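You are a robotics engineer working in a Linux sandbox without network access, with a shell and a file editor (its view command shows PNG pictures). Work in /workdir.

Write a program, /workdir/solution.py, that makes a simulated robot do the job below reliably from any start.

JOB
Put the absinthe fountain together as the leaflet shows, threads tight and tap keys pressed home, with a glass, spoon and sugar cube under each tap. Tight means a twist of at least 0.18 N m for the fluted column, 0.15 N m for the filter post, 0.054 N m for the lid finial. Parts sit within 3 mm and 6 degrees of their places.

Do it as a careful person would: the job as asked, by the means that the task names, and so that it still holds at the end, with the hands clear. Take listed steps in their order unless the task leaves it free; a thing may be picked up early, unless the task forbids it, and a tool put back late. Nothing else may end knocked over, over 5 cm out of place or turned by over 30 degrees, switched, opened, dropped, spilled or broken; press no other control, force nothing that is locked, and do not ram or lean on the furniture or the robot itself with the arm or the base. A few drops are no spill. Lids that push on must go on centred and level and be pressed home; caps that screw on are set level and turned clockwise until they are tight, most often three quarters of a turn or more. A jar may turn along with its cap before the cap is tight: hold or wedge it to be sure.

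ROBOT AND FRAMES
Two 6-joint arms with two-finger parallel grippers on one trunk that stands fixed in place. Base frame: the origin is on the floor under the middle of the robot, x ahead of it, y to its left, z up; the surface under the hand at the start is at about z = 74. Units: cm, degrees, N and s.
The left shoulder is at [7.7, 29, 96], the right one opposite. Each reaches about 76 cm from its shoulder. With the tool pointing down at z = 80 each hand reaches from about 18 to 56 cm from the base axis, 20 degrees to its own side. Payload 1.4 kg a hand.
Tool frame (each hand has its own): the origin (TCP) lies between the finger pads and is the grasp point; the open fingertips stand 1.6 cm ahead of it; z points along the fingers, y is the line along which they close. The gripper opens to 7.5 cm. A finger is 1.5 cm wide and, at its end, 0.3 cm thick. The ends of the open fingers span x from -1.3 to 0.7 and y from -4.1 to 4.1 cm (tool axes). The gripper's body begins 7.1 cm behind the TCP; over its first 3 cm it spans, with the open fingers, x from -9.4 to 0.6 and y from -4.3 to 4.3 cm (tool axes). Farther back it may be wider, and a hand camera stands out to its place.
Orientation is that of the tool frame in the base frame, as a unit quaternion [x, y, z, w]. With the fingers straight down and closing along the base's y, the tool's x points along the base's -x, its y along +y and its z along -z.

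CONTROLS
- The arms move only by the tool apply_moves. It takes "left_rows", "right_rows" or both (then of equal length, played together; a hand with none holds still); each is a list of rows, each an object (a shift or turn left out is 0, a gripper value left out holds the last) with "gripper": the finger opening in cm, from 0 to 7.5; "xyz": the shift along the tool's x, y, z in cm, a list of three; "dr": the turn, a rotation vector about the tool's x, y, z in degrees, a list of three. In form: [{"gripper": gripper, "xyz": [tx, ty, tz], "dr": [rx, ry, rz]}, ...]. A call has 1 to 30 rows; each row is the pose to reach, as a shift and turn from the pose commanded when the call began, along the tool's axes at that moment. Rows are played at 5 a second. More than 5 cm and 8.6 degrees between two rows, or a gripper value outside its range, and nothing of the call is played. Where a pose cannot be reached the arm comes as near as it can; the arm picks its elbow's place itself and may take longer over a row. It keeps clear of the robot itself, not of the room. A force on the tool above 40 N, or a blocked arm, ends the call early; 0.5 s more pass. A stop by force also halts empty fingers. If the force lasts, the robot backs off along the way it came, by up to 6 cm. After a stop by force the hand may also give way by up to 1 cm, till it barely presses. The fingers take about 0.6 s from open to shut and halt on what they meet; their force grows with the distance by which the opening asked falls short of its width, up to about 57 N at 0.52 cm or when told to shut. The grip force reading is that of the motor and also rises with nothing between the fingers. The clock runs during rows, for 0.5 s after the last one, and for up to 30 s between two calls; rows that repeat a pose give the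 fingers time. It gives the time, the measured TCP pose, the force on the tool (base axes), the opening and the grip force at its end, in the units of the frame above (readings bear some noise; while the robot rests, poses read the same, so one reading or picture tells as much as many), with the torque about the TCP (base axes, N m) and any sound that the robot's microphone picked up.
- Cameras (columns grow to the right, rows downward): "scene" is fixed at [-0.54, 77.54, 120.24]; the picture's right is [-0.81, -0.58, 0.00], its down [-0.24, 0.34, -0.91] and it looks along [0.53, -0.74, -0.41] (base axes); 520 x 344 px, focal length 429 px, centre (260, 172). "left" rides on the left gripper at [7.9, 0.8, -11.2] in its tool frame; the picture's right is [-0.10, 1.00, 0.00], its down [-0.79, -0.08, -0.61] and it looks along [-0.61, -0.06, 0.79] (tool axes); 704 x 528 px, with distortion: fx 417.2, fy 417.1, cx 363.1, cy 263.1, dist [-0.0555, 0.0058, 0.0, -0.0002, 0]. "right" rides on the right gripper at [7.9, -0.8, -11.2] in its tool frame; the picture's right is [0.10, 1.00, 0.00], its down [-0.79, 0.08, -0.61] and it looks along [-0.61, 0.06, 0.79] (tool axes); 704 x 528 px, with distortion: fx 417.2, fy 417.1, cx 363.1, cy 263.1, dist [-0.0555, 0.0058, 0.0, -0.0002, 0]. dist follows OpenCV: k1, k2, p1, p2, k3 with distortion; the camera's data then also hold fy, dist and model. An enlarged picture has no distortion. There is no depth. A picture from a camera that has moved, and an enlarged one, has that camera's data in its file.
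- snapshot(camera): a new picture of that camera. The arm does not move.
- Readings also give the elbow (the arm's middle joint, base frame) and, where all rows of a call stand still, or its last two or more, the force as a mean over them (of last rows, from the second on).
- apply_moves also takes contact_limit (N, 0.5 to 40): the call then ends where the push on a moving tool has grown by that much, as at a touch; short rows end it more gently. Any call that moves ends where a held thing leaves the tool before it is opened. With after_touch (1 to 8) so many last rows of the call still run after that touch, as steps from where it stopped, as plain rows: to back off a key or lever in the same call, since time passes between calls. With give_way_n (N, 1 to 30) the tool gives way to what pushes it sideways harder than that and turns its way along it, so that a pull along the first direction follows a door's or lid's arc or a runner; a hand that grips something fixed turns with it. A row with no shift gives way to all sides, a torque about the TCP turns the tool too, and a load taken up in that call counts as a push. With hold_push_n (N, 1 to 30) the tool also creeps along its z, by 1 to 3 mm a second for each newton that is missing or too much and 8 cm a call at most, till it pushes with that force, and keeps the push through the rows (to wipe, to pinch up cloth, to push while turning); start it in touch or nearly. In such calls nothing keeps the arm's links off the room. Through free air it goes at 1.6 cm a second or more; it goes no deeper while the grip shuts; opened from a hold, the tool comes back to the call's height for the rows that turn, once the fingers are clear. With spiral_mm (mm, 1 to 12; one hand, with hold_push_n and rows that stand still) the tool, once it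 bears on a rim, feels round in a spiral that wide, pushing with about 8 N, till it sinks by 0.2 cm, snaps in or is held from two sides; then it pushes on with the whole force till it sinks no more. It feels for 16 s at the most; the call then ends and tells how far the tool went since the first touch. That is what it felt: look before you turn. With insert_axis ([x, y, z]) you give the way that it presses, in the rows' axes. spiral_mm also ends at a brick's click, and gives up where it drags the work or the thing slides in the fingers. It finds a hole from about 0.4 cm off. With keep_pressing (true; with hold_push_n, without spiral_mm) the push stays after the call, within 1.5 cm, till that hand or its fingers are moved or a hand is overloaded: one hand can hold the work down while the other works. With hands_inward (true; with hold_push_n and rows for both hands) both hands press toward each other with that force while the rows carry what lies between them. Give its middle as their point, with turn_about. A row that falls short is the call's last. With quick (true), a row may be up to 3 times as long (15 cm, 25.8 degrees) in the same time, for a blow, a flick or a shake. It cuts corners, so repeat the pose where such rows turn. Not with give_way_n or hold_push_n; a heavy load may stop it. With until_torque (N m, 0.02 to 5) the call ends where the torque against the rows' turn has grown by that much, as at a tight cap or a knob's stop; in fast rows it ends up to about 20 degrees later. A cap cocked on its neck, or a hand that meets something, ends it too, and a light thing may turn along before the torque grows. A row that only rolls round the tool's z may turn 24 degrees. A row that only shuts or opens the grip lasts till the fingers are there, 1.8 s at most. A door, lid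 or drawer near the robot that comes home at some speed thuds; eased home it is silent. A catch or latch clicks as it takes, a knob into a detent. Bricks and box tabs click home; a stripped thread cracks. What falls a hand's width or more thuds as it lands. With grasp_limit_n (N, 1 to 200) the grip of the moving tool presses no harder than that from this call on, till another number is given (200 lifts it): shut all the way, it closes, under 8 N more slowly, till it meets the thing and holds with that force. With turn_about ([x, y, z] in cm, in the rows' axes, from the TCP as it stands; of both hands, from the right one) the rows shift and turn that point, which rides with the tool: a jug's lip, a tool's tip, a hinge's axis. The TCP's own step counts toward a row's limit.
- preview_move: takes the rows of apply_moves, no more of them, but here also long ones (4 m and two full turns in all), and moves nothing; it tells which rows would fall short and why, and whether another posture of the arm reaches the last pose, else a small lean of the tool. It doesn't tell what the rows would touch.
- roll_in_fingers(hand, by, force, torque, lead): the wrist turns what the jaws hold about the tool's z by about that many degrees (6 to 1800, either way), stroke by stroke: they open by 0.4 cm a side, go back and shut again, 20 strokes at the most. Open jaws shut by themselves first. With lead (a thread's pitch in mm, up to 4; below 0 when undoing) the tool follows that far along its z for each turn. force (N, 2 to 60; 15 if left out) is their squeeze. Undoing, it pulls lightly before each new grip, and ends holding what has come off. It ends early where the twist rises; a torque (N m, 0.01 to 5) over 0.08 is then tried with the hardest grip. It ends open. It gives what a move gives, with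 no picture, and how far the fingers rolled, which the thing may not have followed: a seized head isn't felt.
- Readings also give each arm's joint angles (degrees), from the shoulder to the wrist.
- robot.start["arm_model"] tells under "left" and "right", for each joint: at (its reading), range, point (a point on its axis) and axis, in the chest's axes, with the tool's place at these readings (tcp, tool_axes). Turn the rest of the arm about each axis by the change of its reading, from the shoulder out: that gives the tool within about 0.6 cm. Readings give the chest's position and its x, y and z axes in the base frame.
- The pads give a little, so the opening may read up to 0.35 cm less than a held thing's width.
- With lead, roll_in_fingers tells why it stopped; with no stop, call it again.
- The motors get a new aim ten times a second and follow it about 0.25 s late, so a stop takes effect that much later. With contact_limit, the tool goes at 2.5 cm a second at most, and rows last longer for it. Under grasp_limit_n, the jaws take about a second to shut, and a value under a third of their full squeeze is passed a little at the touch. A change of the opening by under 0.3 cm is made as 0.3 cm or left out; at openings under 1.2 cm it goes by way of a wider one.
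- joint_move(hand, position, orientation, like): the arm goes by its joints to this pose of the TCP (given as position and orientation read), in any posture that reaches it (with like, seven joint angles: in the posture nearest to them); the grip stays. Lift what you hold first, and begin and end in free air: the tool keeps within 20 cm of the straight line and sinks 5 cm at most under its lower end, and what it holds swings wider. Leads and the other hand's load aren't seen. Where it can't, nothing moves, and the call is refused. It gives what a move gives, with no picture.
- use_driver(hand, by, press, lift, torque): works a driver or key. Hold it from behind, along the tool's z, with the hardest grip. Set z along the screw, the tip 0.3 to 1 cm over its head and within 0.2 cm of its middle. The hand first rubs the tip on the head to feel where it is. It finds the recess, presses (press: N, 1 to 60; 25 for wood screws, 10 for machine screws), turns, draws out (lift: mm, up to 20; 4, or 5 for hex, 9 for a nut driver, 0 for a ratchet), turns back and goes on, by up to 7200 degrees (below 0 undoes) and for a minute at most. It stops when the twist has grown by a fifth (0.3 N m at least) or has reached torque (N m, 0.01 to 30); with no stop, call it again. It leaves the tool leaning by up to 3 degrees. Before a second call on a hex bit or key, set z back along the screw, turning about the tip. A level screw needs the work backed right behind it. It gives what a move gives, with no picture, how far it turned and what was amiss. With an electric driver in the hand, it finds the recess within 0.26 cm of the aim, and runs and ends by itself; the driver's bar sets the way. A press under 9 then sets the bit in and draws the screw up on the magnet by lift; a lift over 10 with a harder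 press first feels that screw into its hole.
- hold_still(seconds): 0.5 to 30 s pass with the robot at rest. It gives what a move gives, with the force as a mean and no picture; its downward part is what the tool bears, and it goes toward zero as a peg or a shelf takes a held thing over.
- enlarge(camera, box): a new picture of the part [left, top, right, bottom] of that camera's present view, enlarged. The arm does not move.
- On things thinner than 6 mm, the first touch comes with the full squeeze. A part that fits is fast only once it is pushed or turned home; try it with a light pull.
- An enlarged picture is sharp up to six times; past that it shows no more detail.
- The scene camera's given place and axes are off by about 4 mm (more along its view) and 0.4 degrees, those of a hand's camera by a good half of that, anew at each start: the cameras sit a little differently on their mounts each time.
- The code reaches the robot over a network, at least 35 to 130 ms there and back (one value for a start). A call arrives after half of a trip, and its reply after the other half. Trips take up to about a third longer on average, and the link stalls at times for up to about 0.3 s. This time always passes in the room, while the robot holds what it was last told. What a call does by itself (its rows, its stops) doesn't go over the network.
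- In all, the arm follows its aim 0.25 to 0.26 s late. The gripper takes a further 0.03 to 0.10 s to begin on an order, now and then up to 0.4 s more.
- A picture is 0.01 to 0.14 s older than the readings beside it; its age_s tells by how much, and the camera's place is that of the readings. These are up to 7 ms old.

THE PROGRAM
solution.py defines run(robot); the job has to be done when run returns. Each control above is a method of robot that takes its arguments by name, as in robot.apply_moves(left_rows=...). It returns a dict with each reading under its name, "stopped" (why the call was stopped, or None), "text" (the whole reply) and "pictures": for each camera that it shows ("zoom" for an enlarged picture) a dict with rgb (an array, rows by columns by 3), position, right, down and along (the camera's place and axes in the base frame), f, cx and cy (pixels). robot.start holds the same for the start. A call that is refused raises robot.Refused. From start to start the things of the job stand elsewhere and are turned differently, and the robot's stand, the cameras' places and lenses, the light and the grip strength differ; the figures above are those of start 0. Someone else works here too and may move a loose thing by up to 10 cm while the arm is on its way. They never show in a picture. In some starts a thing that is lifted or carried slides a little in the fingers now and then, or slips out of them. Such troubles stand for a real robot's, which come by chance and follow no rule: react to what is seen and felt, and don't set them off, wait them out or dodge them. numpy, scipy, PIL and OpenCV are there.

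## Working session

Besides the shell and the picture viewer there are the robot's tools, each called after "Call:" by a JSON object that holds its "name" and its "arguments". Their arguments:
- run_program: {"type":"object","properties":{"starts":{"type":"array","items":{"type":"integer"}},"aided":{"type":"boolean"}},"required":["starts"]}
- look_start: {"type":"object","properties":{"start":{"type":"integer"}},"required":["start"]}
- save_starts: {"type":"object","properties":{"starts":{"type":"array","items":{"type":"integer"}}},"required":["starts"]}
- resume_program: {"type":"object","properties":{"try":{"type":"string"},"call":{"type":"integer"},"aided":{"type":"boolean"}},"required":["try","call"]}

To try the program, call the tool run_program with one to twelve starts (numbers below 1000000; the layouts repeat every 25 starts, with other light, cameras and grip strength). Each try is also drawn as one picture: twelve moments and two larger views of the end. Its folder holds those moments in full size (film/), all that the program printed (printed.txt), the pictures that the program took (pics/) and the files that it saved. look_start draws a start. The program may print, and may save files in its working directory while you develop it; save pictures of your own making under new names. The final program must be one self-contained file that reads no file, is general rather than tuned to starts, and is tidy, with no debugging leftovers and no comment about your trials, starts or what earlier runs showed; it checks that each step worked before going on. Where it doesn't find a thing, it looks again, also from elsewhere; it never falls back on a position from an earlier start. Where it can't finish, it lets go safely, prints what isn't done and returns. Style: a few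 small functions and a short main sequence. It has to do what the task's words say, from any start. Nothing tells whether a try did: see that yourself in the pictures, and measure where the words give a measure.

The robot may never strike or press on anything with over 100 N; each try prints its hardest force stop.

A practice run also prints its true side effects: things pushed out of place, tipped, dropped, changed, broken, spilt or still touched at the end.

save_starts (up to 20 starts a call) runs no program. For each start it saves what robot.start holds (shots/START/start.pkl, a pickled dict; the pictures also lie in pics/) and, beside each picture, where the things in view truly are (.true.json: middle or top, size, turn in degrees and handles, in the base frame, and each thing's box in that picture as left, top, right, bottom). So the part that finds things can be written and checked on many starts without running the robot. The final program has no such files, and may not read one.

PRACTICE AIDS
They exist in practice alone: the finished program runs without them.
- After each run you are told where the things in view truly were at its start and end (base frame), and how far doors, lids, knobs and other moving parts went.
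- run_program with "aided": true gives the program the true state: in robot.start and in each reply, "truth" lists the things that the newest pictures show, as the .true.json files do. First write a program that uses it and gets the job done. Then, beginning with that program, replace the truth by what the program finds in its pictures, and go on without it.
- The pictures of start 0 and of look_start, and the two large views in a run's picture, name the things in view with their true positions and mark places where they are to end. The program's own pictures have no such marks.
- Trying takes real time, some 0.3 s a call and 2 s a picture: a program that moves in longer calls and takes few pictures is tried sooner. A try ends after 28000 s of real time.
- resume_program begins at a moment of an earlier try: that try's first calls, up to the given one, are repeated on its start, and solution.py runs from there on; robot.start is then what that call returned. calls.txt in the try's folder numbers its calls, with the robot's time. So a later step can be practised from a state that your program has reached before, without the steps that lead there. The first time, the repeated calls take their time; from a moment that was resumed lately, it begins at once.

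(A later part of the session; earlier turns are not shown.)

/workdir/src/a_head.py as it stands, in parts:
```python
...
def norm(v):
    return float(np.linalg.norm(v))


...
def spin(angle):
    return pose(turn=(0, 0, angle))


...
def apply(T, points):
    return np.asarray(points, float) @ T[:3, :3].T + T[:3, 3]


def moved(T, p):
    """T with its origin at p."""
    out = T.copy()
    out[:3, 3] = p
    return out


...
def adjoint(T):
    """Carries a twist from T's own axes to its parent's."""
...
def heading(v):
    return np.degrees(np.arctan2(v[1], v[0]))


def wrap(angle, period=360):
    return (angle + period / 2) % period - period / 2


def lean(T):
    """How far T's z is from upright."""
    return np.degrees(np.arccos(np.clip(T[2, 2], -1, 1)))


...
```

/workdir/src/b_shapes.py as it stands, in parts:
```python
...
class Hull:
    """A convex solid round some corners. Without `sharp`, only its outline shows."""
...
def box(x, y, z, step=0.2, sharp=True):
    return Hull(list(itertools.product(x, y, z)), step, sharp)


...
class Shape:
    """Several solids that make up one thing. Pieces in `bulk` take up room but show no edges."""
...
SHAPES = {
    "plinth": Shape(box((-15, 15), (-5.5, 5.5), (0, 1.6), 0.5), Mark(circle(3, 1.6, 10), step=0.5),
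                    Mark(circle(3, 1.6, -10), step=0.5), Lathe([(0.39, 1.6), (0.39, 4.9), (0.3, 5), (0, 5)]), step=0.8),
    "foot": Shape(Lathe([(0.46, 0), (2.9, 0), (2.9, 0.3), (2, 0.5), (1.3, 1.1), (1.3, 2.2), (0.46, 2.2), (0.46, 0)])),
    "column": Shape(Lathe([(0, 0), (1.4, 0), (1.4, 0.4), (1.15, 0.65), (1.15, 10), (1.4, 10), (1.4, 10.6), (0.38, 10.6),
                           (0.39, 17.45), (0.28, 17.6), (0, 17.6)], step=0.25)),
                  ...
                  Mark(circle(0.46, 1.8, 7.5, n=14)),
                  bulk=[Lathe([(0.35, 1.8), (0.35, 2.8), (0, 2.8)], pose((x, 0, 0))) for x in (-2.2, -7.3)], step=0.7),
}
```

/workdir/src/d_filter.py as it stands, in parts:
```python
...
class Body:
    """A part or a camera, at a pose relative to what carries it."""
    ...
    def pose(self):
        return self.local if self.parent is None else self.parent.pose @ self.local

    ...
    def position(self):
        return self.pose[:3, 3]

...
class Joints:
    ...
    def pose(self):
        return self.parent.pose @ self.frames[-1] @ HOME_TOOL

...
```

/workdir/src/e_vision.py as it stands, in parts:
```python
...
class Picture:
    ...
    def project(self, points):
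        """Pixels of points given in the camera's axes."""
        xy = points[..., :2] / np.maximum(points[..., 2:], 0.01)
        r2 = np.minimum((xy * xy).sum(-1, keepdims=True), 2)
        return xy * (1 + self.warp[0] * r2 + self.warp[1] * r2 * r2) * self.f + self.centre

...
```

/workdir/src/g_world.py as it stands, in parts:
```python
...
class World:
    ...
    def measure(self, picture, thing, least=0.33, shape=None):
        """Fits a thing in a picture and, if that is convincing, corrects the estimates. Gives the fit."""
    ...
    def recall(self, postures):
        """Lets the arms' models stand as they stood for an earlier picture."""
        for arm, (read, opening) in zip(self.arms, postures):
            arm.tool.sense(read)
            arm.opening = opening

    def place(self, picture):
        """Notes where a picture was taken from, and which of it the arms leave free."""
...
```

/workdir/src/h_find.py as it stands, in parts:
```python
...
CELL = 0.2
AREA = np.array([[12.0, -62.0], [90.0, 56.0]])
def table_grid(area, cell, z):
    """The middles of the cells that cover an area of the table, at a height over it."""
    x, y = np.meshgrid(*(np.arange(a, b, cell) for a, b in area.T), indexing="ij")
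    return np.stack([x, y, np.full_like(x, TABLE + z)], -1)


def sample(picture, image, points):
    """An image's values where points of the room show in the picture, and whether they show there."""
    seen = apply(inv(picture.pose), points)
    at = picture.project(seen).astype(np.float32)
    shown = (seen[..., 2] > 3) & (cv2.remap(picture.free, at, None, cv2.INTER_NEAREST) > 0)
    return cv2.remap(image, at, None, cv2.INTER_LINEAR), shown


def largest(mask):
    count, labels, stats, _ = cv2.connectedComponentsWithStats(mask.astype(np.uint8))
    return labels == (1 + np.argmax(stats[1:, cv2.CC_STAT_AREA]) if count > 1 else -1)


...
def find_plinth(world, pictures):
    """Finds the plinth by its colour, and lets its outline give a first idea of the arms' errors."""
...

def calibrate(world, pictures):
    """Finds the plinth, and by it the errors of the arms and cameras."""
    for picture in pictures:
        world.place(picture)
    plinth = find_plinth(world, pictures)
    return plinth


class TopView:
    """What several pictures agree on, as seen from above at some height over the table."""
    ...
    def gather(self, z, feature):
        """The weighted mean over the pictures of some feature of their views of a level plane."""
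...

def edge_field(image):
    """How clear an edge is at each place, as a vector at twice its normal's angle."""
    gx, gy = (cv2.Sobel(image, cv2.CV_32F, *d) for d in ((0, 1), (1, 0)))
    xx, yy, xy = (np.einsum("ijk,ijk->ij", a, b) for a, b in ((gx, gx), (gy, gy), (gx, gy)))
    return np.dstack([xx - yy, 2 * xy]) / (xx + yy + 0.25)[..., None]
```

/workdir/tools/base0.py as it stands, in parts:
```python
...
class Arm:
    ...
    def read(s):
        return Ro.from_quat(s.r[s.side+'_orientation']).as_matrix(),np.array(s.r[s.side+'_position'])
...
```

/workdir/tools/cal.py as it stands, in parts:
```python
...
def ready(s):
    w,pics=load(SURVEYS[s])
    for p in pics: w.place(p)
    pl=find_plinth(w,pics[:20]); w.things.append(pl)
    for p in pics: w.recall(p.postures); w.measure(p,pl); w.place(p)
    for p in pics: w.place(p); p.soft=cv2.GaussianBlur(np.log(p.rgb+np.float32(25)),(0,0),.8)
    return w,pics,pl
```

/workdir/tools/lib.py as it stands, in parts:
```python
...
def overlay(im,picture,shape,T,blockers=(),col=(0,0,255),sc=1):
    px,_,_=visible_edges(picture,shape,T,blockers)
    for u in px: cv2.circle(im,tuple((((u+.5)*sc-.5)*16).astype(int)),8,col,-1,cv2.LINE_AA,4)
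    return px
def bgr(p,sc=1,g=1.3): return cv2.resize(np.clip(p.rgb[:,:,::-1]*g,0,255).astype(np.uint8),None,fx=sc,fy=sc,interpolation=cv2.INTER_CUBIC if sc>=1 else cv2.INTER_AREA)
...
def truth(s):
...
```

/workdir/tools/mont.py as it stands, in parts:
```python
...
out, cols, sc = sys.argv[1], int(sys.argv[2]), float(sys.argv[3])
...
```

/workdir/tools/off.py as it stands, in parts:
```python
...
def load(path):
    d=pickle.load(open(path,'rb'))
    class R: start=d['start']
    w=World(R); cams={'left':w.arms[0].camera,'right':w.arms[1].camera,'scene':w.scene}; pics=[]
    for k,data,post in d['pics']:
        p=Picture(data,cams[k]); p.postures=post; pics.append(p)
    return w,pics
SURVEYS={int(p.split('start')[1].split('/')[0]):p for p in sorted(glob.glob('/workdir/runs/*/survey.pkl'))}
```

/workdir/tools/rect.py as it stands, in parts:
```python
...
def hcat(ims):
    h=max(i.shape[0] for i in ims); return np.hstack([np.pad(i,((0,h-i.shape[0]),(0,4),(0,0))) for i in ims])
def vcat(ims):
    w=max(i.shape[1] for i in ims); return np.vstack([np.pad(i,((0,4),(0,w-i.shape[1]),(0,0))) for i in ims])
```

```bash
cd /workdir; for f in lib build cal off rec mont; do echo "## $f"; cat tools/$f.py; done; cat solution.py; ls tmp | head -50; nproc; free -m
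```

```text
## lib
import sys,pickle,json,time,glob,os
sys.path.insert(0,'/workdir/tools')
for _f in sorted(glob.glob('/workdir/src/[a-y]_*.py')): exec(compile(open(_f).read(),_f,'exec'))
from rect import hcat,vcat
np.set_printoptions(precision=2,suppress=True,linewidth=200)
def overlay(im,picture,shape,T,blockers=(),col=(0,0,255),sc=1):
    px,_,_=visible_edges(picture,shape,T,blockers)
    for u in px: cv2.circle(im,tuple((((u+.5)*sc-.5)*16).astype(int)),8,col,-1,cv2.LINE_AA,4)
    return px
def bgr(p,sc=1,g=1.3): return cv2.resize(np.clip(p.rgb[:,:,::-1]*g,0,255).astype(np.uint8),None,fx=sc,fy=sc,interpolation=cv2.INTER_CUBIC if sc>=1 else cv2.INTER_AREA)
def campose(c):
    T=np.eye(4); T[:3,:3]=Rotation.from_matrix(np.c_[c['right'],c['down'],c['along']]).as_matrix(); T[:3,3]=c['position']; return T
KIND={'marble plinth':'plinth','bell foot':'foot','green knop':'knop','tap crosspiece':'crosspiece','rubber gasket':'gasket','fountain bowl':'bowl','domed lid':'lid','pewter saucer':'saucer','absinthe glass':'glass','slotted spoon':'spoon','sugar cube':'sugar','fluted column':'column'}
def truth(s):
    out={}
    for c in['scene','left','right']:
        for t in json.load(open(f'/workdir/shots/{s}/pics/000_{c}.true.json'))['things']:
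            if t['name'] in KIND:
                T=pose(t['centre'][:2]+[t['foot_top_z'][0]],(0,0,t['yaw']))
                if 'spoon' in t['name']: T=T@pose((-2.78,0,0))
                out[str(t['centre'])]=(KIND[t['name']],T)
    return list(out.values())
def scatter(x,y,xl,yl,w=260,h=260,grid=.5,title=''):
    im=np.full((h,w,3),255,np.uint8); X=lambda v:int((v-xl[0])/(xl[1]-xl[0])*w); Y=lambda v:int(h-(v-yl[0])/(yl[1]-yl[0])*h)
    for g in np.arange(-40,41)*grid:
        c=(0,0,0) if g==0 else (215,215,215); cv2.line(im,(X(g),0),(X(g),h),c); cv2.line(im,(0,Y(g)),(w,Y(g)),c)
    for a,b in zip(x,y): cv2.circle(im,(X(a),Y(b)),2,(200,0,0),-1)
    cv2.putText(im,title,(3,12),0,.4,(0,0,200)); cv2.rectangle(im,(0,0),(w-1,h-1),(0,0,0)); return im
## build
import glob,sys
def source(dev=True):
    return ''.join(open(f).read() for f in sorted(glob.glob('/workdir/src/[a-y]_*.py')))
if __name__=='__main__':
    s=source()
    for f in sys.argv[1:]: s+='\n\n'+open(f).read()
    open('/workdir/solution.py','w').write(s); compile(s,'solution.py','exec'); print(len(s.splitlines()),'lines')
## cal
exec(open('/workdir/tools/off.py').read())
def ready(s):
    w,pics=load(SURVEYS[s])
    for p in pics: w.place(p)
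    pl=find_plinth(w,pics[:20]); w.things.append(pl)
    for p in pics: w.recall(p.postures); w.measure(p,pl); w.place(p)
    for p in pics: w.place(p); p.soft=cv2.GaussianBlur(np.log(p.rgb+np.float32(25)),(0,0),.8)
    return w,pics,pl
## off
exec(open('/workdir/tools/lib.py').read())
def load(path):
    d=pickle.load(open(path,'rb'))
    class R: start=d['start']
    w=World(R); cams={'left':w.arms[0].camera,'right':w.arms[1].camera,'scene':w.scene}; pics=[]
    for k,data,post in d['pics']:
        p=Picture(data,cams[k]); p.postures=post; pics.append(p)
    return w,pics
SURVEYS={int(p.split('start')[1].split('/')[0]):p for p in sorted(glob.glob('/workdir/runs/*/survey.pkl'))}
## rec
class Rec:
    """wraps the robot; logs calls"""
    def __init__(s,robot,pics=True): s.r=robot; s.start=robot.start; s.log=[]; s.Refused=robot.Refused; s.t=0; s.pics=pics
    def __getattr__(s,n):
        def f(**k):
            t=time.time(); r=getattr(s.r,n)(**k); s.t+=time.time()-t
            s.log.append((n,k,r if s.pics else {a:b for a,b in r.items() if a!='pictures'})); return r
        return f
## mont
import sys, cv2, numpy as np
# usage: mont.py out cols scale files...
out, cols, sc = sys.argv[1], int(sys.argv[2]), float(sys.argv[3])
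ims=[]
for f in sys.argv[4:]:
    im=cv2.imread(f)
    im=cv2.resize(im,None,fx=sc,fy=sc,interpolation=cv2.INTER_CUBIC if sc>1 else cv2.INTER_AREA)
    cv2.putText(im,f.split('/')[-1][:-4],(3,12),0,0.4,(0,255,255),1)
    ims.append(im)
h=max(i.shape[0] for i in ims); w=max(i.shape[1] for i in ims)
rows=(len(ims)+cols-1)//cols
M=np.zeros((rows*h,cols*w,3),np.uint8)
for k,i in enumerate(ims):
    M[k//cols*h:k//cols*h+i.shape[0],k%cols*w:k%cols*w+i.shape[1]]=i
cv2.imwrite(out,M)
exec(open('/workdir/tools/lib.py').read()); exec(open('/workdir/tools/rec.py').read())
def run(robot):
    t=time.time(); robot=Rec(robot); w=World(robot)
    pics=w.survey(); pics.append(w.take(w.scene))
    print(time.strftime('%X'),round(time.time()-t))
    data=[list(r['pictures'].values())[0] for n,k,r in robot.log if n=='snapshot']
    pickle.dump(dict(start=robot.start,pics=[(p.camera.kind,d,p.postures) for p,d in zip(pics,data)]),open('survey.pkl','wb'))
a.png
al
align.pkl
b.png
boot.py
c.png
id.py
id2.py
mask_left.png
mask_right.png
sc0.png
sc1.png
surv.py
t1.py
top.py
tri.py
trk.py
2
               total        used        free      shared  buff/cache   available
Mem:            3984         309        3564          13         332        3674
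Swap:              0           0           0
```

View /workdir/start0/pics/000_scene.png

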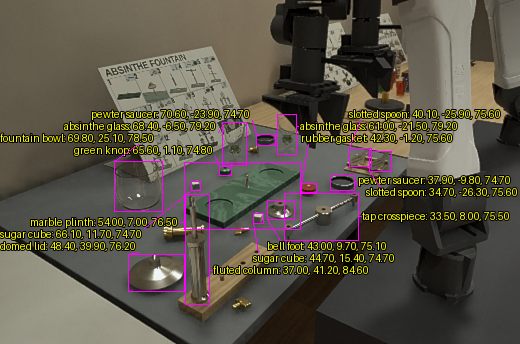

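```bash
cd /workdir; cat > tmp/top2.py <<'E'
exec(open('/workdir/tools/cal.py').read())
import sys
ims=[]
for s in map(int,sys.argv[1:]):
    w,pics,pl=ready(s)
    tv=TopView(pics[:20],AREA)
    o=tv.gather(.8,lambda im:np.dstack([im,np.ones(im.shape[:2],np.float32)]))
    c=np.exp(o[...,:3]/(o[...,3:]+1e-6))-25
    im=np.clip(c[::-1,::-1,::-1]*1.5,0,255).astype(np.uint8)
    ims.append(cv2.resize(im,None,fx=1.7,fy=1.7,interpolation=cv2.INTER_CUBIC))
cv2.imwrite('tmp/a.png',vcat(ims))
E
time python3 tmp/top2.py 0 8
```

```text
real	0m2.098s
user	0m2.917s
sys	0m0.291s
```

View /workdir/tmp/a.png

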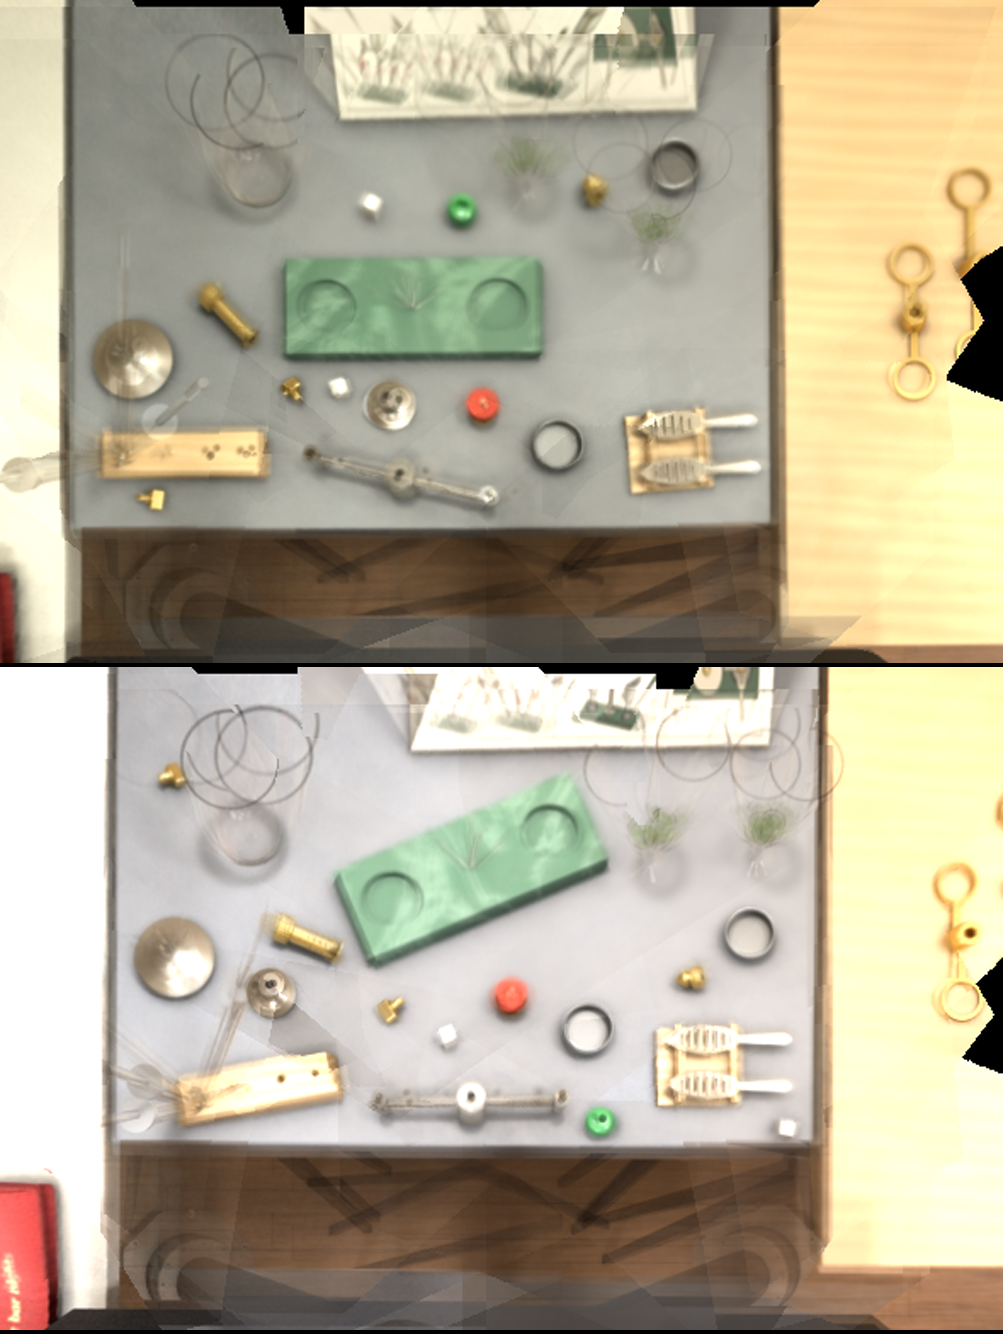

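```bash
cd /workdir; cat > tmp/crop.py <<'E'
exec(open('/workdir/tools/cal.py').read())
# crops of brass blobs from best views
rows=[]
for s in SURVEYS:
    w,pics,pl=ready(s); pics=pics[:20]
    tv=TopView(pics,AREA)
    o=tv.gather(.7,lambda im:np.dstack([im,np.ones(im.shape[:2],np.float32)])); c=o[...,:3]/(o[...,3:]+1e-6)
    cells=table_grid(AREA,CELL,.7); near=np.linalg.norm(cells-pl.position,axis=-1)<24
    c=c-np.median(c[near],0)
    m=((c[...,1]-c[...,2]>.25)&(c[...,0]-c[...,1]<.4)&(c[...,0]>c[...,1])).astype(np.uint8)
    n,l,st,ce=cv2.connectedComponentsWithStats(cv2.morphologyEx(m,cv2.MORPH_OPEN,np.ones((3,3))))
    row=[]
    for k in range(1,n):
        if 40<st[k,4]<260:
            p=cells[int(ce[k,1]),int(ce[k,0])]
            if abs(p[1]-pl.position[1])>52 or p[0]>80: continue
            best=sorted([(norm(q.pose[:3,3]-p),i) for i,q in enumerate(pics) if sample(q,q.soft,p[None,None])[1][0,0]])[:1]
            for d,i in best:
                q=pics[i]; u=q.project(apply(inv(q.pose),p)); r=int(2.4*q.f/d)
                im=cv2.getRectSubPix(q.rgb,(2*r,2*r),tuple(map(float,u)))[:,:,::-1]
                row.append(cv2.resize(np.clip(im*1.5,0,255).astype(np.uint8),(130,130),interpolation=cv2.INTER_CUBIC))
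            print(s,p[:2],st[k,4],c[l==k].mean(0))
    rows.append(hcat((row+[np.zeros((130,130,3),np.uint8)]*4)[:4]))
cv2.imwrite('tmp/a.png',hcat([vcat(rows[:5]),vcat(rows[5:])]))
E
time python3 tmp/crop.py
```

```text
8 [49.6 10. ] 110 [-0.   -0.14 -0.47]
8 [ 53.2 -25.6] 127 [-0.01 -0.16 -0.51]
8 [77.2 35.4] 102 [-0.13 -0.29 -0.64]
0 [31.2 37.8] 100 [ 0.27  0.13 -0.2 ]
0 [44.2 21.6] 89 [-0.03 -0.21 -0.58]
0 [ 67.4 -14.2] 126 [-0.06 -0.2  -0.51]
1 [24.  23.2] 98 [-0.09 -0.26 -0.6 ]
1 [ 24.8 -43.8] 143 [-0.01 -0.19 -0.54]
1 [57. 18.] 100 [-0.08 -0.25 -0.59]
13 [41.2  4.2] 90 [ 0.02 -0.17 -0.53]
13 [42.6 -5.8] 100 [ 0.05 -0.09 -0.37]
13 [45.4 -9.6] 111 [ 0.09 -0.06 -0.38]
13 [ 63.  -31.8] 128 [-0.05 -0.21 -0.54]
15 [52.2  0.4] 129 [-0.19 -0.33 -0.67]
15 [52.  13.4] 99 [-0.09 -0.26 -0.63]
34 [30.4 25. ] 99 [ 0.34  0.18 -0.16]
34 [ 47.4 -33.8] 110 [ 0.12 -0.03 -0.37]
34 [63.8 28.6] 120 [ 0.2   0.02 -0.33]
4 [26.6 28.6] 74 [ 0.21  0.02 -0.32]
4 [41.4 16.8] 111 [ 0.31  0.16 -0.18]
4 [48.6  6.6] 112 [ 0.05 -0.13 -0.46]
42 [33.4 31.4] 54 [ 0.09 -0.04 -0.36]
42 [58. -9.] 132 [ 0.   -0.15 -0.5 ]
6 [25.4 -5.2] 92 [ 0.2   0.06 -0.26]
6 [28.6  5.2] 130 [ 0.02 -0.13 -0.45]
6 [37.  27.4] 75 [-0.04 -0.23 -0.6 ]
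6 [50.6 -6. ] 121 [ 0.03 -0.12 -0.47]
real	0m7.303s
user	0m10.969s
sys	0m0.424s
```

View /workdir/tmp/a.png

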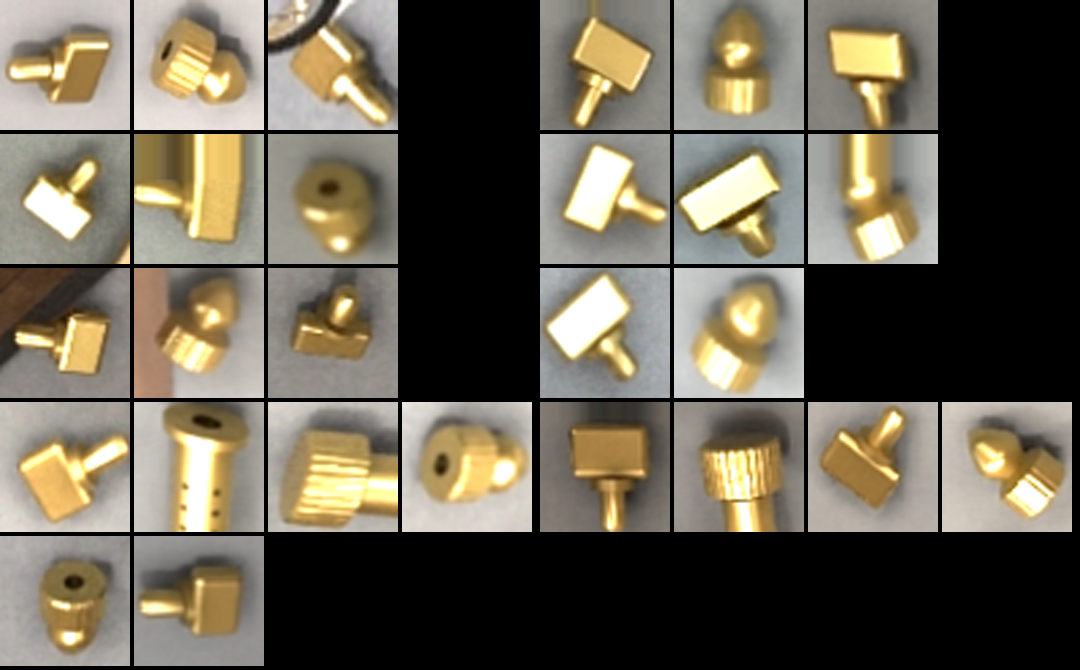

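```bash
cd /workdir; python3 - <<'E'
s=open('src/b_shapes.py').read()
s=s.replace('''for x in (-2.2, -7.3)], step=0.7),
}''','''for x in (-2.2, -7.3)], step=0.7),
    "rest": Shape(box((-4.75, 4.75), (-4.75, 4.75), (0, 0.6), 0.4),
                  *[box((x - 0.38, x + 0.38), (-4.75, 4.75), (0.6, 1.5), 0.4) for x in (-3.15, 3.15)], step=0.7),
    "leaflet": Shape(Hull([(x, y, z) for x, z in ((0, 0), (14.85, 25.7), (15.3, 25.5), (15.3, 0)) for y in (-21, 21)], 1), step=1.2),
}''')
open('src/b_shapes.py','w').write(s)
s=open('src/h_find.py').read()
s=s[:s.index('def calibrate')]
s+='''def edge_field(image):
    """How clear an edge is at each place, as a vector at twice its normal's angle."""
    gx, gy = (cv2.Sobel(image, cv2.CV_32F, *d) for d in ((0, 1), (1, 0)))
    xx, yy, xy = (np.einsum("ijk,ijk->ij", a, b) for a, b in ((gx, gx), (gy, gy), (gx, gy)))
    return np.dstack([xx - yy, 2 * xy]) / (xx + yy + 0.25)[..., None]


def ramp(value, low, high):
    return np.clip((value - low) / (high - low), 0, 1)


def rest_pose(kind, tilt=0, height=0):
    """A thing tilted by that much, with its middle over the origin and its lowest point at that height."""
    T = pose(turn=(tilt, 0, 0))
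    middle = apply(T, SHAPES[kind].middle) * bool(tilt)
    return pose((-middle[0], -middle[1], height - apply(T, SHAPES[kind].cloud)[:, 2].min())) @ T


class TopView:
    """What several pictures agree on, as seen from above at some height over the table."""

    LEVELS = np.array([0.2, 0.8, 1.4, 2.0, 3.0, 4.2, 9.0, 10.5, 12.4])

    def __init__(self, pictures, area):
        self.pictures, self.area, self.layers = pictures, area, {}
        self.cells = table_grid(area, CELL, 0)[..., :2]
        self.images = [cv2.GaussianBlur(np.log(p.rgb + np.float32(25)), (0, 0), 0.8) - p.camera.grey for p in pictures]
        r, g, b = self.gather(0.9, lambda image: image).transpose(2, 0, 1)
        self.colours = {"warm": ramp(g - b, 0.06, 0.22) * ramp(r - g, 0.5, 0.3) * ramp(r - g, -0.05, 0.04),
                        "green": ramp(g - r, 0.1, 0.4), "red": ramp(r - g, 0.3, 0.6),
                        "white": ramp(np.minimum(r, b) - 0.5 * abs(r - b), 0.05, 0.3),
                        "grey": ramp(abs(g) / 3 + abs(r - g) + abs(g - b), 0.16, 0.1)}

    def gather(self, z, feature):
        """The weighted mean over the pictures of some feature of their views of a level plane."""
        cells = table_grid(self.area, CELL, z)
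        total = np.zeros_like(feature(np.zeros(cells.shape, np.float32)))
        weights = np.full(cells.shape[:2], 0.2, np.float32)
        for picture, image in zip(self.pictures, self.images):
            eye = picture.pose[:3, 3]
            part = tuple(slice(*np.clip((eye[k] + np.array([-52, 52]) - self.area[0, k]) / CELL, 0, None).astype(int))
                         for k in (0, 1))
            if min(cells[part].shape[:2]) > 2:
                values, shown = sample(picture, image, cells[part])
                far = np.linalg.norm(cells[part] - eye, axis=-1)
                weight = np.float32(shown * np.minimum(1, 42 / far) ** 2 * ramp((eye[2] - TABLE - z) / far, 0.35, 0.65))
                total[part] += feature(values) * weight[..., None]
                weights[part] += weight
        return total / weights[..., None]

    def edges(self, z):
        level = self.LEVELS[np.argmin(abs(self.LEVELS - z))]
        if level not in self.layers:
            self.layers[level] = cv2.split(cv2.GaussianBlur(self.gather(level, edge_field), (0, 0), 0.6))
        return self.layers[level]

    def match(self, shape, rest, colour, yaws):
        """For each cell: how well the shape fits there, and at which yaw."""
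        points, runs = shape.edges(apply(inv(rest), 500 * UP))
        points, runs = apply(rest, points), runs @ rest[:3, :3].T
        level = (abs(runs[:, 2]) < 0.5) & (abs(points[:, 2:] - self.LEVELS).min(1) < 0.45)
        some = RNG.permutation(np.flatnonzero(level))[:90]
        inner, outer = footprint(apply(rest, shape.cloud))
        best, turn = np.full(self.cells.shape[:2], -9, np.float32), np.zeros(self.cells.shape[:2])
        for yaw in yaws:
            score = np.zeros_like(best)
            for point, run in zip(apply(spin(yaw), points[some]), runs[some]):
                angle = np.radians(2 * (heading(run) + yaw + 90))
                for field, share in zip(self.edges(point[2]), (np.cos(angle), np.sin(angle))):
                    add_shifted(score, field, point, share / len(some))
            for group, sign in ((inner, 0.5), (outer, -0.5)) if colour else ():
                for point in apply(spin(yaw), group):
                    add_shifted(score, self.colours[colour], point, sign / len(group))
            turn[score > best] = yaw
            best = np.maximum(best, score)
        return best, turn


def add_shifted(total, field, offset, share):
    """Adds to each cell a share of the field's value at that offset from it."""
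    steps = [int(round(d / CELL)) for d in offset[:2]]
    here, there = (tuple(slice(max(0, s * d), max(0, n + min(0, s * d))) for d, n in zip(steps, total.shape)) for s in (-1, 1))
    total[here] += np.float32(share) * field[there]


def footprint(cloud):
    """Some points of the table under a cloud's low part, and some just beside it."""
    cloud = cloud[cloud[:, 2] < 5, :2]
    spots = RNG.uniform(cloud.min(0) - 1.2, cloud.max(0) + 1.2, (1500, 2))
    gaps, spots = cKDTree(cloud).query(spots)[0], np.pad(spots, ((0, 0), (0, 1)))
    return spots[gaps < 0.2][:30], spots[(gaps > 0.55) & (gaps < 1.2)][:30]
'''
open('src/h_find.py','w').write(s)
E
cat > tmp/det.py <<'E'
exec(open('/workdir/tools/cal.py').read())
import sys
LOOK={'leaflet':(0,0,'white',range(-24,25,3)),'rack':(0,0,'warm',range(0,360,5)),'rest':(0,0,'warm',range(0,180,8)),'spoon':(0,1.5,None,range(0,360,5)),
'crosspiece':(0,0,None,range(0,180,3)),'lid':(0,0,None,[0]),'bowl':(0,0,None,[0]),'glass':(0,0,None,[0]),'saucer':(0,0,None,[0]),'foot':(0,0,None,[0]),
'post':(91,0,'warm',range(0,360,10)),'finial':(100,0,'warm',range(0,360,20)),'key':(103,0,'warm',range(0,360,15)),'gasket':(0,1.4,'red',[0]),'knop':(0,0,'green',[0]),'sugar':(0,0,'white',range(0,90,15)),'column':(0,1.8,None,[0])}
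for s in map(int,sys.argv[1:]):
    w,pics,pl=ready(s); pics=pics[:20]
    cells=table_grid(AREA,1,0); near=np.linalg.norm(cells-pl.position,axis=-1)<26
    for arm in w.arms:
        v=[sample(p,p.soft,cells) for p in pics if p.camera is arm.camera]
        arm.camera.grey=np.median(np.concatenate([a[b&near] for a,b in v]),0)
    t=time.time(); tv=TopView(pics,AREA); tr=truth(s%25)
    cv2.imwrite('tmp/a.png',vcat([hcat([(tv.colours[k][::-1,::-1,None]*[255,255,255]).astype(np.uint8) for k in ks]) for ks in (('warm','white'),('grey','green'))]))
    for k,(tilt,h,col,yaws) in LOOK.items():
        t=time.time(); sc,tu=tv.match(SHAPES[k],rest_pose(k,tilt,h),col,yaws); out=''
        for i in range(4):
            a=np.unravel_index(np.argmax(sc),sc.shape); p=tv.cells[a]
            d=min([(norm(T[:2,3]-p),kk) for kk,T in tr]); out+=' %.2f (%.0f,%.0f,%d)%s'%(sc[a],*p,tu[a],'*' if d[0]<2.5 and d[1]==k else '')
            sc[np.linalg.norm(tv.cells-p,axis=-1)<2.5]=-9
        print(s,k,'%.1fs'%(time.time()-t),out)
E
python3 tmp/det.py 0 8
```

```text
0 leaflet 0.6s  0.94 (28,20,0) 0.94 (28,23,0) 0.93 (28,15,0) 0.92 (28,-5,0)
0 rack 2.2s  1.11 (36,34,270) 0.79 (36,31,270) 0.72 (36,37,90) 0.66 (36,29,270)
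0 rest 1.3s  0.52 (37,-23,96) 0.46 (38,30,176) 0.40 (36,29,16) 0.40 (35,36,8)
0 spoon 1.4s  0.58 (40,-23,275)* 0.55 (34,-23,275)* 0.30 (29,5,265) 0.28 (49,2,265)
0 crosspiece 1.6s  0.45 (33,8,78)* 0.24 (41,-1,48) 0.21 (66,-56,15) 0.21 (48,2,90)
0 lid 0.4s  0.31 (48,40,0)* 0.18 (52,-3,0) 0.17 (31,-1,0) 0.17 (37,-23,0)
0 bowl 0.4s  0.49 (69,26,0)* 0.19 (82,-22,0) 0.18 (74,-21,0) 0.17 (79,-31,0)
0 glass 0.4s  0.38 (61,-21,0)* 0.30 (68,-6,0)* 0.22 (35,-22,0) 0.15 (55,-51,0)
0 saucer 0.0s  0.67 (37,-10,0)* 0.56 (70,-24,0)* 0.40 (42,10,0) 0.39 (42,-0,0)
0 foot 0.0s  0.52 (43,10,0)* 0.44 (37,-10,0) 0.35 (42,-0,0) 0.32 (70,-24,0)
0 post 1.0s  0.86 (52,29,130) 0.52 (35,29,180) 0.50 (35,40,180) 0.48 (35,33,180)
0 finial 0.5s  0.71 (31,38,180) 0.70 (68,-14,100) 0.63 (44,21,320) 0.61 (55,31,220)
0 key 0.6s  0.76 (31,38,0) 0.59 (44,21,120) 0.57 (54,31,135) 0.52 (68,-14,315)
0 gasket 0.0s  1.11 (42,-1,0)* 0.46 (42,10,0) 0.42 (67,-57,0) 0.33 (39,-22,0)
0 knop 0.0s  0.92 (65,2,0)* 0.52 (42,-1,0) 0.48 (67,-57,0) 0.38 (43,10,0)
0 sugar 0.1s  0.98 (44,16,15)* 0.94 (66,12,60)* 0.57 (41,9,30) 0.52 (31,-2,45)
0 column 0.4s  0.28 (45,-51,0) 0.27 (36,42,0)* 0.24 (48,-52,0) 0.23 (42,-1,0)
8 leaflet 0.6s  0.90 (34,-16,0) 0.90 (34,-5,0) 0.89 (34,5,0) 0.89 (34,-9,0)
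8 rack 2.2s  1.01 (40,25,280) 0.71 (40,28,100) 0.69 (41,22,280) 0.57 (39,32,100)
8 rest 1.3s  0.51 (43,-26,88) 0.44 (40,21,16) 0.41 (29,-22,176) 0.40 (39,26,24)
8 spoon 1.4s  0.60 (40,-27,270)* 0.58 (46,-27,270)* 0.34 (35,5,265) 0.31 (35,-5,95)
8 crosspiece 1.5s  0.54 (38,0,90)* 0.30 (78,-5,93) 0.27 (27,48,0) 0.26 (79,-13,87)
8 lid 0.4s  0.31 (56,35,0)* 0.18 (43,-25,0) 0.16 (61,11,0) 0.15 (69,27,0)
8 bowl 0.4s  0.51 (70,26,0)* 0.17 (77,-25,0) 0.16 (77,-28,0) 0.14 (86,-30,0)
8 glass 0.4s  0.39 (68,-33,0)* 0.37 (67,-21,0)* 0.17 (67,26,0) 0.17 (20,54,0)
8 saucer 0.0s  0.65 (47,-13,0)* 0.63 (58,-32,0)* 0.40 (51,-57,0) 0.38 (51,24,0)
8 foot 0.0s  0.48 (52,24,0)* 0.46 (47,-13,0) 0.41 (58,-33,0) 0.37 (51,-5,0)
8 post 1.0s  0.86 (58,20,160) 0.58 (40,19,190) 0.52 (43,-25,10) 0.51 (38,31,10)
8 finial 0.5s  0.80 (53,-25,180) 0.68 (50,10,40) 0.66 (77,36,80) 0.63 (59,22,80)
8 key 0.7s  0.71 (50,10,225) 0.62 (77,36,30) 0.60 (53,-25,15) 0.53 (59,22,150)
8 gasket 0.0s  1.14 (51,-4,0)* 0.44 (39,0,0) 0.44 (14,51,0) 0.42 (52,24,0)
8 knop 0.1s  0.97 (36,-15,0)* 0.49 (51,-4,0) 0.48 (52,24,0) 0.43 (39,0,0)
8 sugar 0.1s  0.83 (46,3,30)* 0.79 (36,-37,75)* 0.45 (55,34,60) 0.42 (40,-36,0)
8 column 0.4s  0.24 (44,-55,0) 0.23 (39,33,0)* 0.23 (52,24,0) 0.20 (51,-4,0)
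```

View /workdir/tmp/a.png

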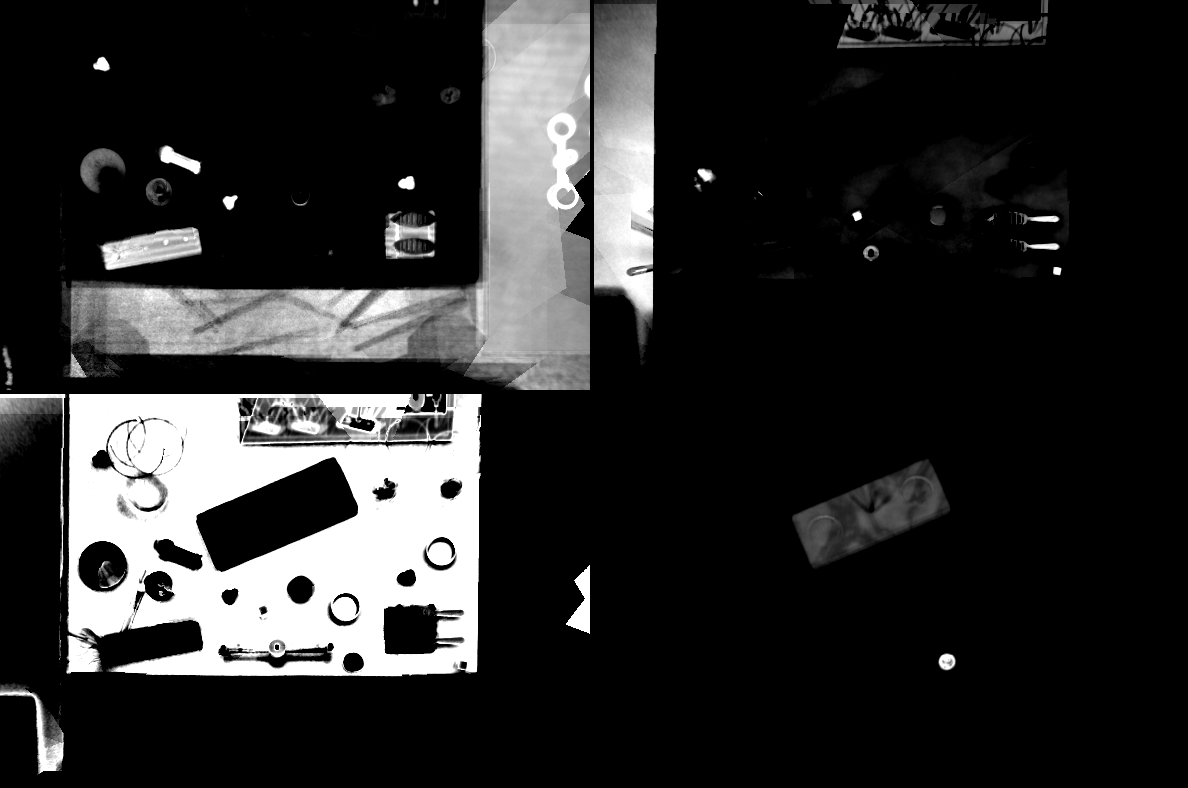

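```bash
cd /workdir; cat >> src/h_find.py <<'E'


# How each kind of thing looks from above: its colour, its yaws, and the tilts and heights at which it rests.
LOOKS = {
    "leaflet": ("white", range(-24, 25, 3), [(0, 0)]), "rack": ("warm", range(0, 360, 6), [(0, 0)]),
    "rest": ("warm", range(0, 180, 8), [(0, 0)]), "spoon": (None, range(0, 360, 5), [(0, 1.5), (0, 0)]),
    "crosspiece": (None, range(0, 180, 3), [(0, 0)]), "gasket": ("red", [0], [(0, 1.4), (0, 0)]),
    "knop": ("green", [0], [(0, 0)]), "sugar": ("white", range(0, 90, 15), [(0, 0)]),
    "bowl": (None, [0], [(0, 0)]), "glass": (None, [0], [(0, 0)]), "saucer": (None, [0], [(0, 0)]),
    "lid": (None, [0], [(0, 0)]), "foot": (None, [0], [(0, 0)]), "post": ("warm", range(0, 360, 10), [(91, 0)]),
    "finial": ("warm", range(0, 360, 20), [(100, 0)]), "key": ("warm", range(0, 360, 15), [(103, 0)]),
    "column": (None, range(0, 360, 6), [(0, 1.8), (0, 0), (92, 0.6)]),
}
# The things, in the order in which they are sought. Those in one group look alike.
GROUPS = [["leaflet"], ["rack"], ["rest"], ["spoon"] * 2, ["gasket"], ["knop"], ["crosspiece"], ["post"], ["bowl"],
          ["saucer"] * 2, ["sugar"] * 2, ["glass"] * 2, ["finial", "key", "key"], ["foot"], ["lid"], ["column"]]
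LOOSE = np.array([0.5, 0.5, 8, 0.5, 0.5, 0.05])


def spread_of(T):
    """How uncertain a resting thing's pose is, when it has just been found."""
    return LOOSE + (lean(T) > 30) * np.array([6, 6, 3, 0, 0, 0.15])


def best_views(pictures, point, count):
    """The pictures that show a point from nearest by."""
    shown = [p for p in pictures if sample(p, p.free, point[None, None])[1].all()]
    return sorted(shown, key=lambda p: norm(p.pose[:3, 3] - point) / p.f)[:count]


def likeness(world, pictures, shape, T):
    """How well a shape at about T fits the pictures."""
    A = adjoint(pose(shape.middle) @ moved(inv(T), 0))
    cov, scores = A @ np.diag(np.square(spread_of(T) * 0.7)) @ A.T, []
    for p in best_views(pictures, apply(T, shape.middle), 3):
        blockers = [(t.shape, inv(p.pose) @ t.pose) for t in world.things]
        scores.append(Fit(p, shape, inv(p.pose) @ T, cov, blockers, rounds=2).score)
    return sum(scores) / (len(scores) + 0.2)


def candidates(view, kind, allowed, count):
    """The likeliest poses of a kind of thing, each with its score."""
    (colour, yaws, rests), out = LOOKS[kind], []
    for tilt, height in rests:
        rest = rest_pose(kind, tilt, height)
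        scores, turns = view.match(SHAPES[kind], rest, colour, [0] if kind == "column" and not tilt else yaws)
        scores[~allowed] = -9
        for _ in range(count):
            cell = np.unravel_index(np.argmax(scores), scores.shape)
            for yaw in range(0, 360, 30) if kind in ("key", "finial") else [0]:
                out.append((scores[cell], pose((*view.cells[cell], TABLE), (0, 0, turns[cell] + yaw)) @ rest))
            scores[np.linalg.norm(view.cells - view.cells[cell], axis=-1) < 2.5] = -9
    return [(score, T) for score, T in out if score > 0.55 * max(s for s, _ in out)]


def free_cells(view, things):
    """The cells that none of the things stands on."""
    taken = np.zeros(view.cells.shape[:2], np.uint8)
    for thing in things:
        points = apply(thing.pose, thing.shape.cloud)
        outline = cv2.convexHull(((points[:, 1::-1] - view.area[0, ::-1]) / CELL).astype(np.int32))
        cv2.fillConvexPoly(taken, outline, 1)
    return cv2.dilate(taken, np.ones((3, 3))) == 0


def seek(world, view, kinds, allowed):
    """The best places for some things, as (kind, pose, likeness)."""
    bases = {"spoon": "rest", "column": "rack", "gasket": "stand"}
    allowed = allowed & free_cells(view, [t for t in world.things if t.kind != bases.get(kinds[0])])
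    rated = [(likeness(world, view.pictures, SHAPES[kind], T), score, kind, T)
             for kind in set(kinds) for score, T in candidates(view, kind, allowed, len(kinds) + 1)]
    found, wanted = [], list(kinds)
    for fit, score, kind, T in sorted(rated, key=lambda x: -x[0] - 0.5 * x[1]):
        middle = apply(T, SHAPES[kind].middle)
        if kind in wanted and all(norm(middle - apply(other, SHAPES[k].middle)) > 2 for k, other, _ in found):
            wanted.remove(kind)
            found.append((kind, T, fit))
    return found


def refine(world, pictures, things, count=5):
    """Measures things in the pictures that show them best."""
    views = {thing: best_views(pictures, apply(thing.pose, thing.shape.middle), count) for thing in things}
    for picture in pictures:
        world.recall(picture.postures)
        for thing in things:
            if picture in views[thing]:
                world.measure(picture, thing, 0.4)


def take_stock(world, pictures):
    """Finds all the things in the survey's pictures, and by them the errors of the arms and cameras."""
    for picture in pictures:
        world.place(picture)
    plinth = find_plinth(world, pictures)
    world.things.append(plinth)
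    refine(world, pictures, [plinth], len(pictures))
    cells = table_grid(plinth.position[:2] + [[-20], [20]], 1, 0)
    for picture in pictures:
        world.place(picture)
    for arm in world.arms:
        samples = [sample(p, p.rgb, cells) for p in pictures if p.camera is arm.camera]
        arm.camera.grey = np.log(np.median(np.concatenate([rgb[shown] for rgb, shown in samples]), 0) + 25).astype(np.float32)
    view = TopView(pictures, AREA)
    grey = largest(cv2.erode(view.colours["grey"], np.ones((5, 5))) > 0.5)
    table = cv2.fillConvexPoly(np.zeros(grey.shape, np.uint8), cv2.convexHull(np.argwhere(grey)[:, ::-1]), 1) > 0
    for kinds in GROUPS:
        allowed = table & (view.cells[..., 0] > plinth.position[0]) if kinds == ["leaflet"] else table
        for kind, T, fit in seek(world, view, kinds, allowed):
            thing = Body(world.belief, kind, T, np.zeros(6))
            thing.put(None, T, spread_of(T))
            thing.fit = fit
            world.things.append(thing)
    refine(world, pictures, world.things[1:])
E
cat > tmp/det.py <<'E'
exec(open('/workdir/tools/off.py').read())
import sys
for s in map(int,sys.argv[1:]):
    w,pics=load(SURVEYS[s]); t=time.time()
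    take_stock(w,pics[:20]); tr=truth(s%25); out=''
    pl=w.things[0].pose; T0=[T for k,T in tr if k=='plinth'][0]; 
    if abs(wrap(heading(pl[:,0])-heading(T0[:,0])))>90: T0=T0@spin(180)
    C=T0@inv(pl)
    for th in w.things[1:]:
        d=[norm((T[:3,3]-apply(C,th.position))[:2]) for k,T in tr if k==th.kind]
        out+=' %s %.2f%s'%(th.kind[:5],th.fit,'/%.1f'%min(d) if d else '')
    print(s,'%.0fs'%(time.time()-t),out)
    pickle.dump([(t.kind,t.pose) for t in w.things],open(f'tmp/det{s}.pkl','wb'))
    ims=[]
    for th in w.things:
        if th.kind in('plinth','saucer','knop','sugar','gasket'): continue
        for p in pics[:20]: w.place(p)
        c=apply(th.pose,th.shape.middle); v=best_views(pics[:20],c,1)
        if not v: continue
        p=v[0]; u=p.project(apply(inv(p.pose),c)); r=min(300,int(th.shape.radius*1.25*p.f/norm(p.pose[:3,3]-c))); sc=130/(2*r)
        im=bgr(p,sc); overlay(im,p,th.shape,inv(p.pose)@th.pose,sc=sc); ims.append(cv2.getRectSubPix(im,(130,130),tuple(map(float,u*sc))))
    cv2.imwrite(f'tmp/det{s}.png',vcat([hcat(ims[:8]),hcat(ims[8:])]))
E
export OMP_NUM_THREADS=1 OPENBLAS_NUM_THREADS=1; (python3 tmp/det.py 0 1 4 6 & python3 tmp/det.py 8 13 15 34 42; wait); python3 tools/mont.py tmp/a.png 1 1 tmp/det{0,1,15,42}.png
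```

```text
0 19s  leafl 0.45 rack 0.63 rest 0.31 spoon 0.62/0.1 spoon 0.57/0.2 gaske 0.67/0.1 knop 0.60/0.1 cross 0.42/0.1 post 0.52 bowl 0.57/0.1 sauce 0.58/0.1 sauce 0.43/0.2 sugar 0.48/0.1 sugar 0.48/0.1 glass 0.47/0.2 glass 0.37/0.2 key 0.34 finia 0.40 key 0.37 foot 0.54/0.1 lid 0.54/0.1 colum 0.49/0.1
1 18s  leafl 0.49 rack 0.66 rest 0.33 spoon 0.66/0.4 spoon 0.65/0.4 gaske 0.68/0.1 knop 0.61/0.2 cross 0.46/0.3 post 0.21 bowl 0.67/0.3 sauce 0.59/0.4 sauce 0.57/0.3 sugar 0.49/0.2 sugar 0.24/35.5 glass 0.49/0.2 glass 0.47/0.3 finia 0.44 key 0.39 foot 0.59/0.2 lid 0.56/0.4 colum 0.31/51.2
4 18s  leafl 0.59 rack 0.32 rest 0.35 spoon 0.70/0.1 spoon 0.65/0.0 gaske 0.68/0.0 knop 0.60/0.0 cross 0.51/0.1 post 0.42 bowl 0.69/0.2 sauce 0.64/0.4 sauce 0.60/0.5 sugar 0.51/0.1 sugar 0.48/0.1 glass 0.47/0.4 glass 0.46/0.4 key 0.48 finia 0.39 key 0.35 foot 0.56/0.0 lid 0.57/0.0 colum 0.25/53.5
6 19s  leafl 0.43 rack 0.62 rest 0.29 spoon 0.64/0.1 spoon 0.61/0.2 gaske 0.65/0.1 knop 0.62/0.1 cross 0.27/0.1 post 0.26 bowl 0.73/0.2 sauce 0.56/0.1 sauce 0.50/0.1 sugar 0.50/0.1 sugar 0.50/0.2 glass 0.47/0.1 glass 0.38/0.2 finia 0.44 key 0.40 key 0.32 foot 0.56/0.1 lid 0.55/0.1 colum 0.25/63.6
8 18s  leafl 0.42 rack 0.52 rest 0.31 spoon 0.66/0.3 spoon 0.75/0.5 gaske 0.71/0.1 knop 0.61/0.3 cross 0.47/0.2 post 0.55 bowl 0.72/0.2 sauce 0.67/0.3 sauce 0.60/0.2 sugar 0.60/0.3 sugar 0.54/0.1 glass 0.51/0.2 glass 0.49/0.2 finia 0.47 key 0.40 key 0.38 foot 0.63/0.2 lid 0.56/0.2 colum 0.52/0.3
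13 18s  leafl 0.54 rack 0.44 rest 0.20 spoon 0.55/0.2 spoon 0.22/27.0 gaske 0.68/0.1 knop 0.58/0.2 cross 0.45/0.3 post 0.21 bowl 0.51/0.3 sauce 0.64/0.1 sauce 0.57/0.1 sugar 0.54/0.2 glass 0.47/0.0 glass 0.39/0.2 finia 0.51 key 0.25 foot 0.57/0.2 lid 0.57/0.3 colum 0.28/60.0
15 18s  leafl 0.55 rack 0.71 rest 0.34 spoon 0.68/0.2 spoon 0.65/0.2 gaske 0.68/0.2 knop 0.61/0.1 cross 0.52/0.3 post 0.44 bowl 0.71/0.2 sauce 0.60/0.0 sauce 0.54/0.2 sugar 0.51/0.2 sugar 0.46/0.1 glass 0.48/0.1 glass 0.49/0.2 finia 0.54 key 0.37 key 0.29 foot 0.54/0.2 lid 0.49/0.2 colum 0.27/59.2
34 19s  leafl 0.50 rack 0.71 rest 0.30 spoon 0.61/0.2 spoon 0.62/0.2 gaske 0.67/0.1 knop 0.62/0.1 cross 0.47/0.0 post 0.49 bowl 0.64/0.2 sauce 0.65/0.3 sauce 0.51/0.1 sugar 0.52/0.0 sugar 0.53/0.1 glass 0.55/0.2 glass 0.46/0.2 finia 0.42 key 0.35 key 0.37 foot 0.56/0.2 lid 0.54/0.1 colum 0.52/0.2
42 19s  leafl 0.56 rack 0.66 rest 0.32 spoon 0.67/0.1 spoon 0.63/0.2 gaske 0.62/0.1 knop 0.59/0.1 cross 0.41/0.2 post 0.42 bowl 0.68/0.1 sauce 0.55/0.1 sauce 0.48/0.1 sugar 0.44/0.1 sugar 0.49/0.1 glass 0.50/0.0 glass 0.42/0.2 key 0.45 finia 0.40 key 0.34 foot 0.53/0.1 lid 0.51/0.1 colum 0.23/64.7
```

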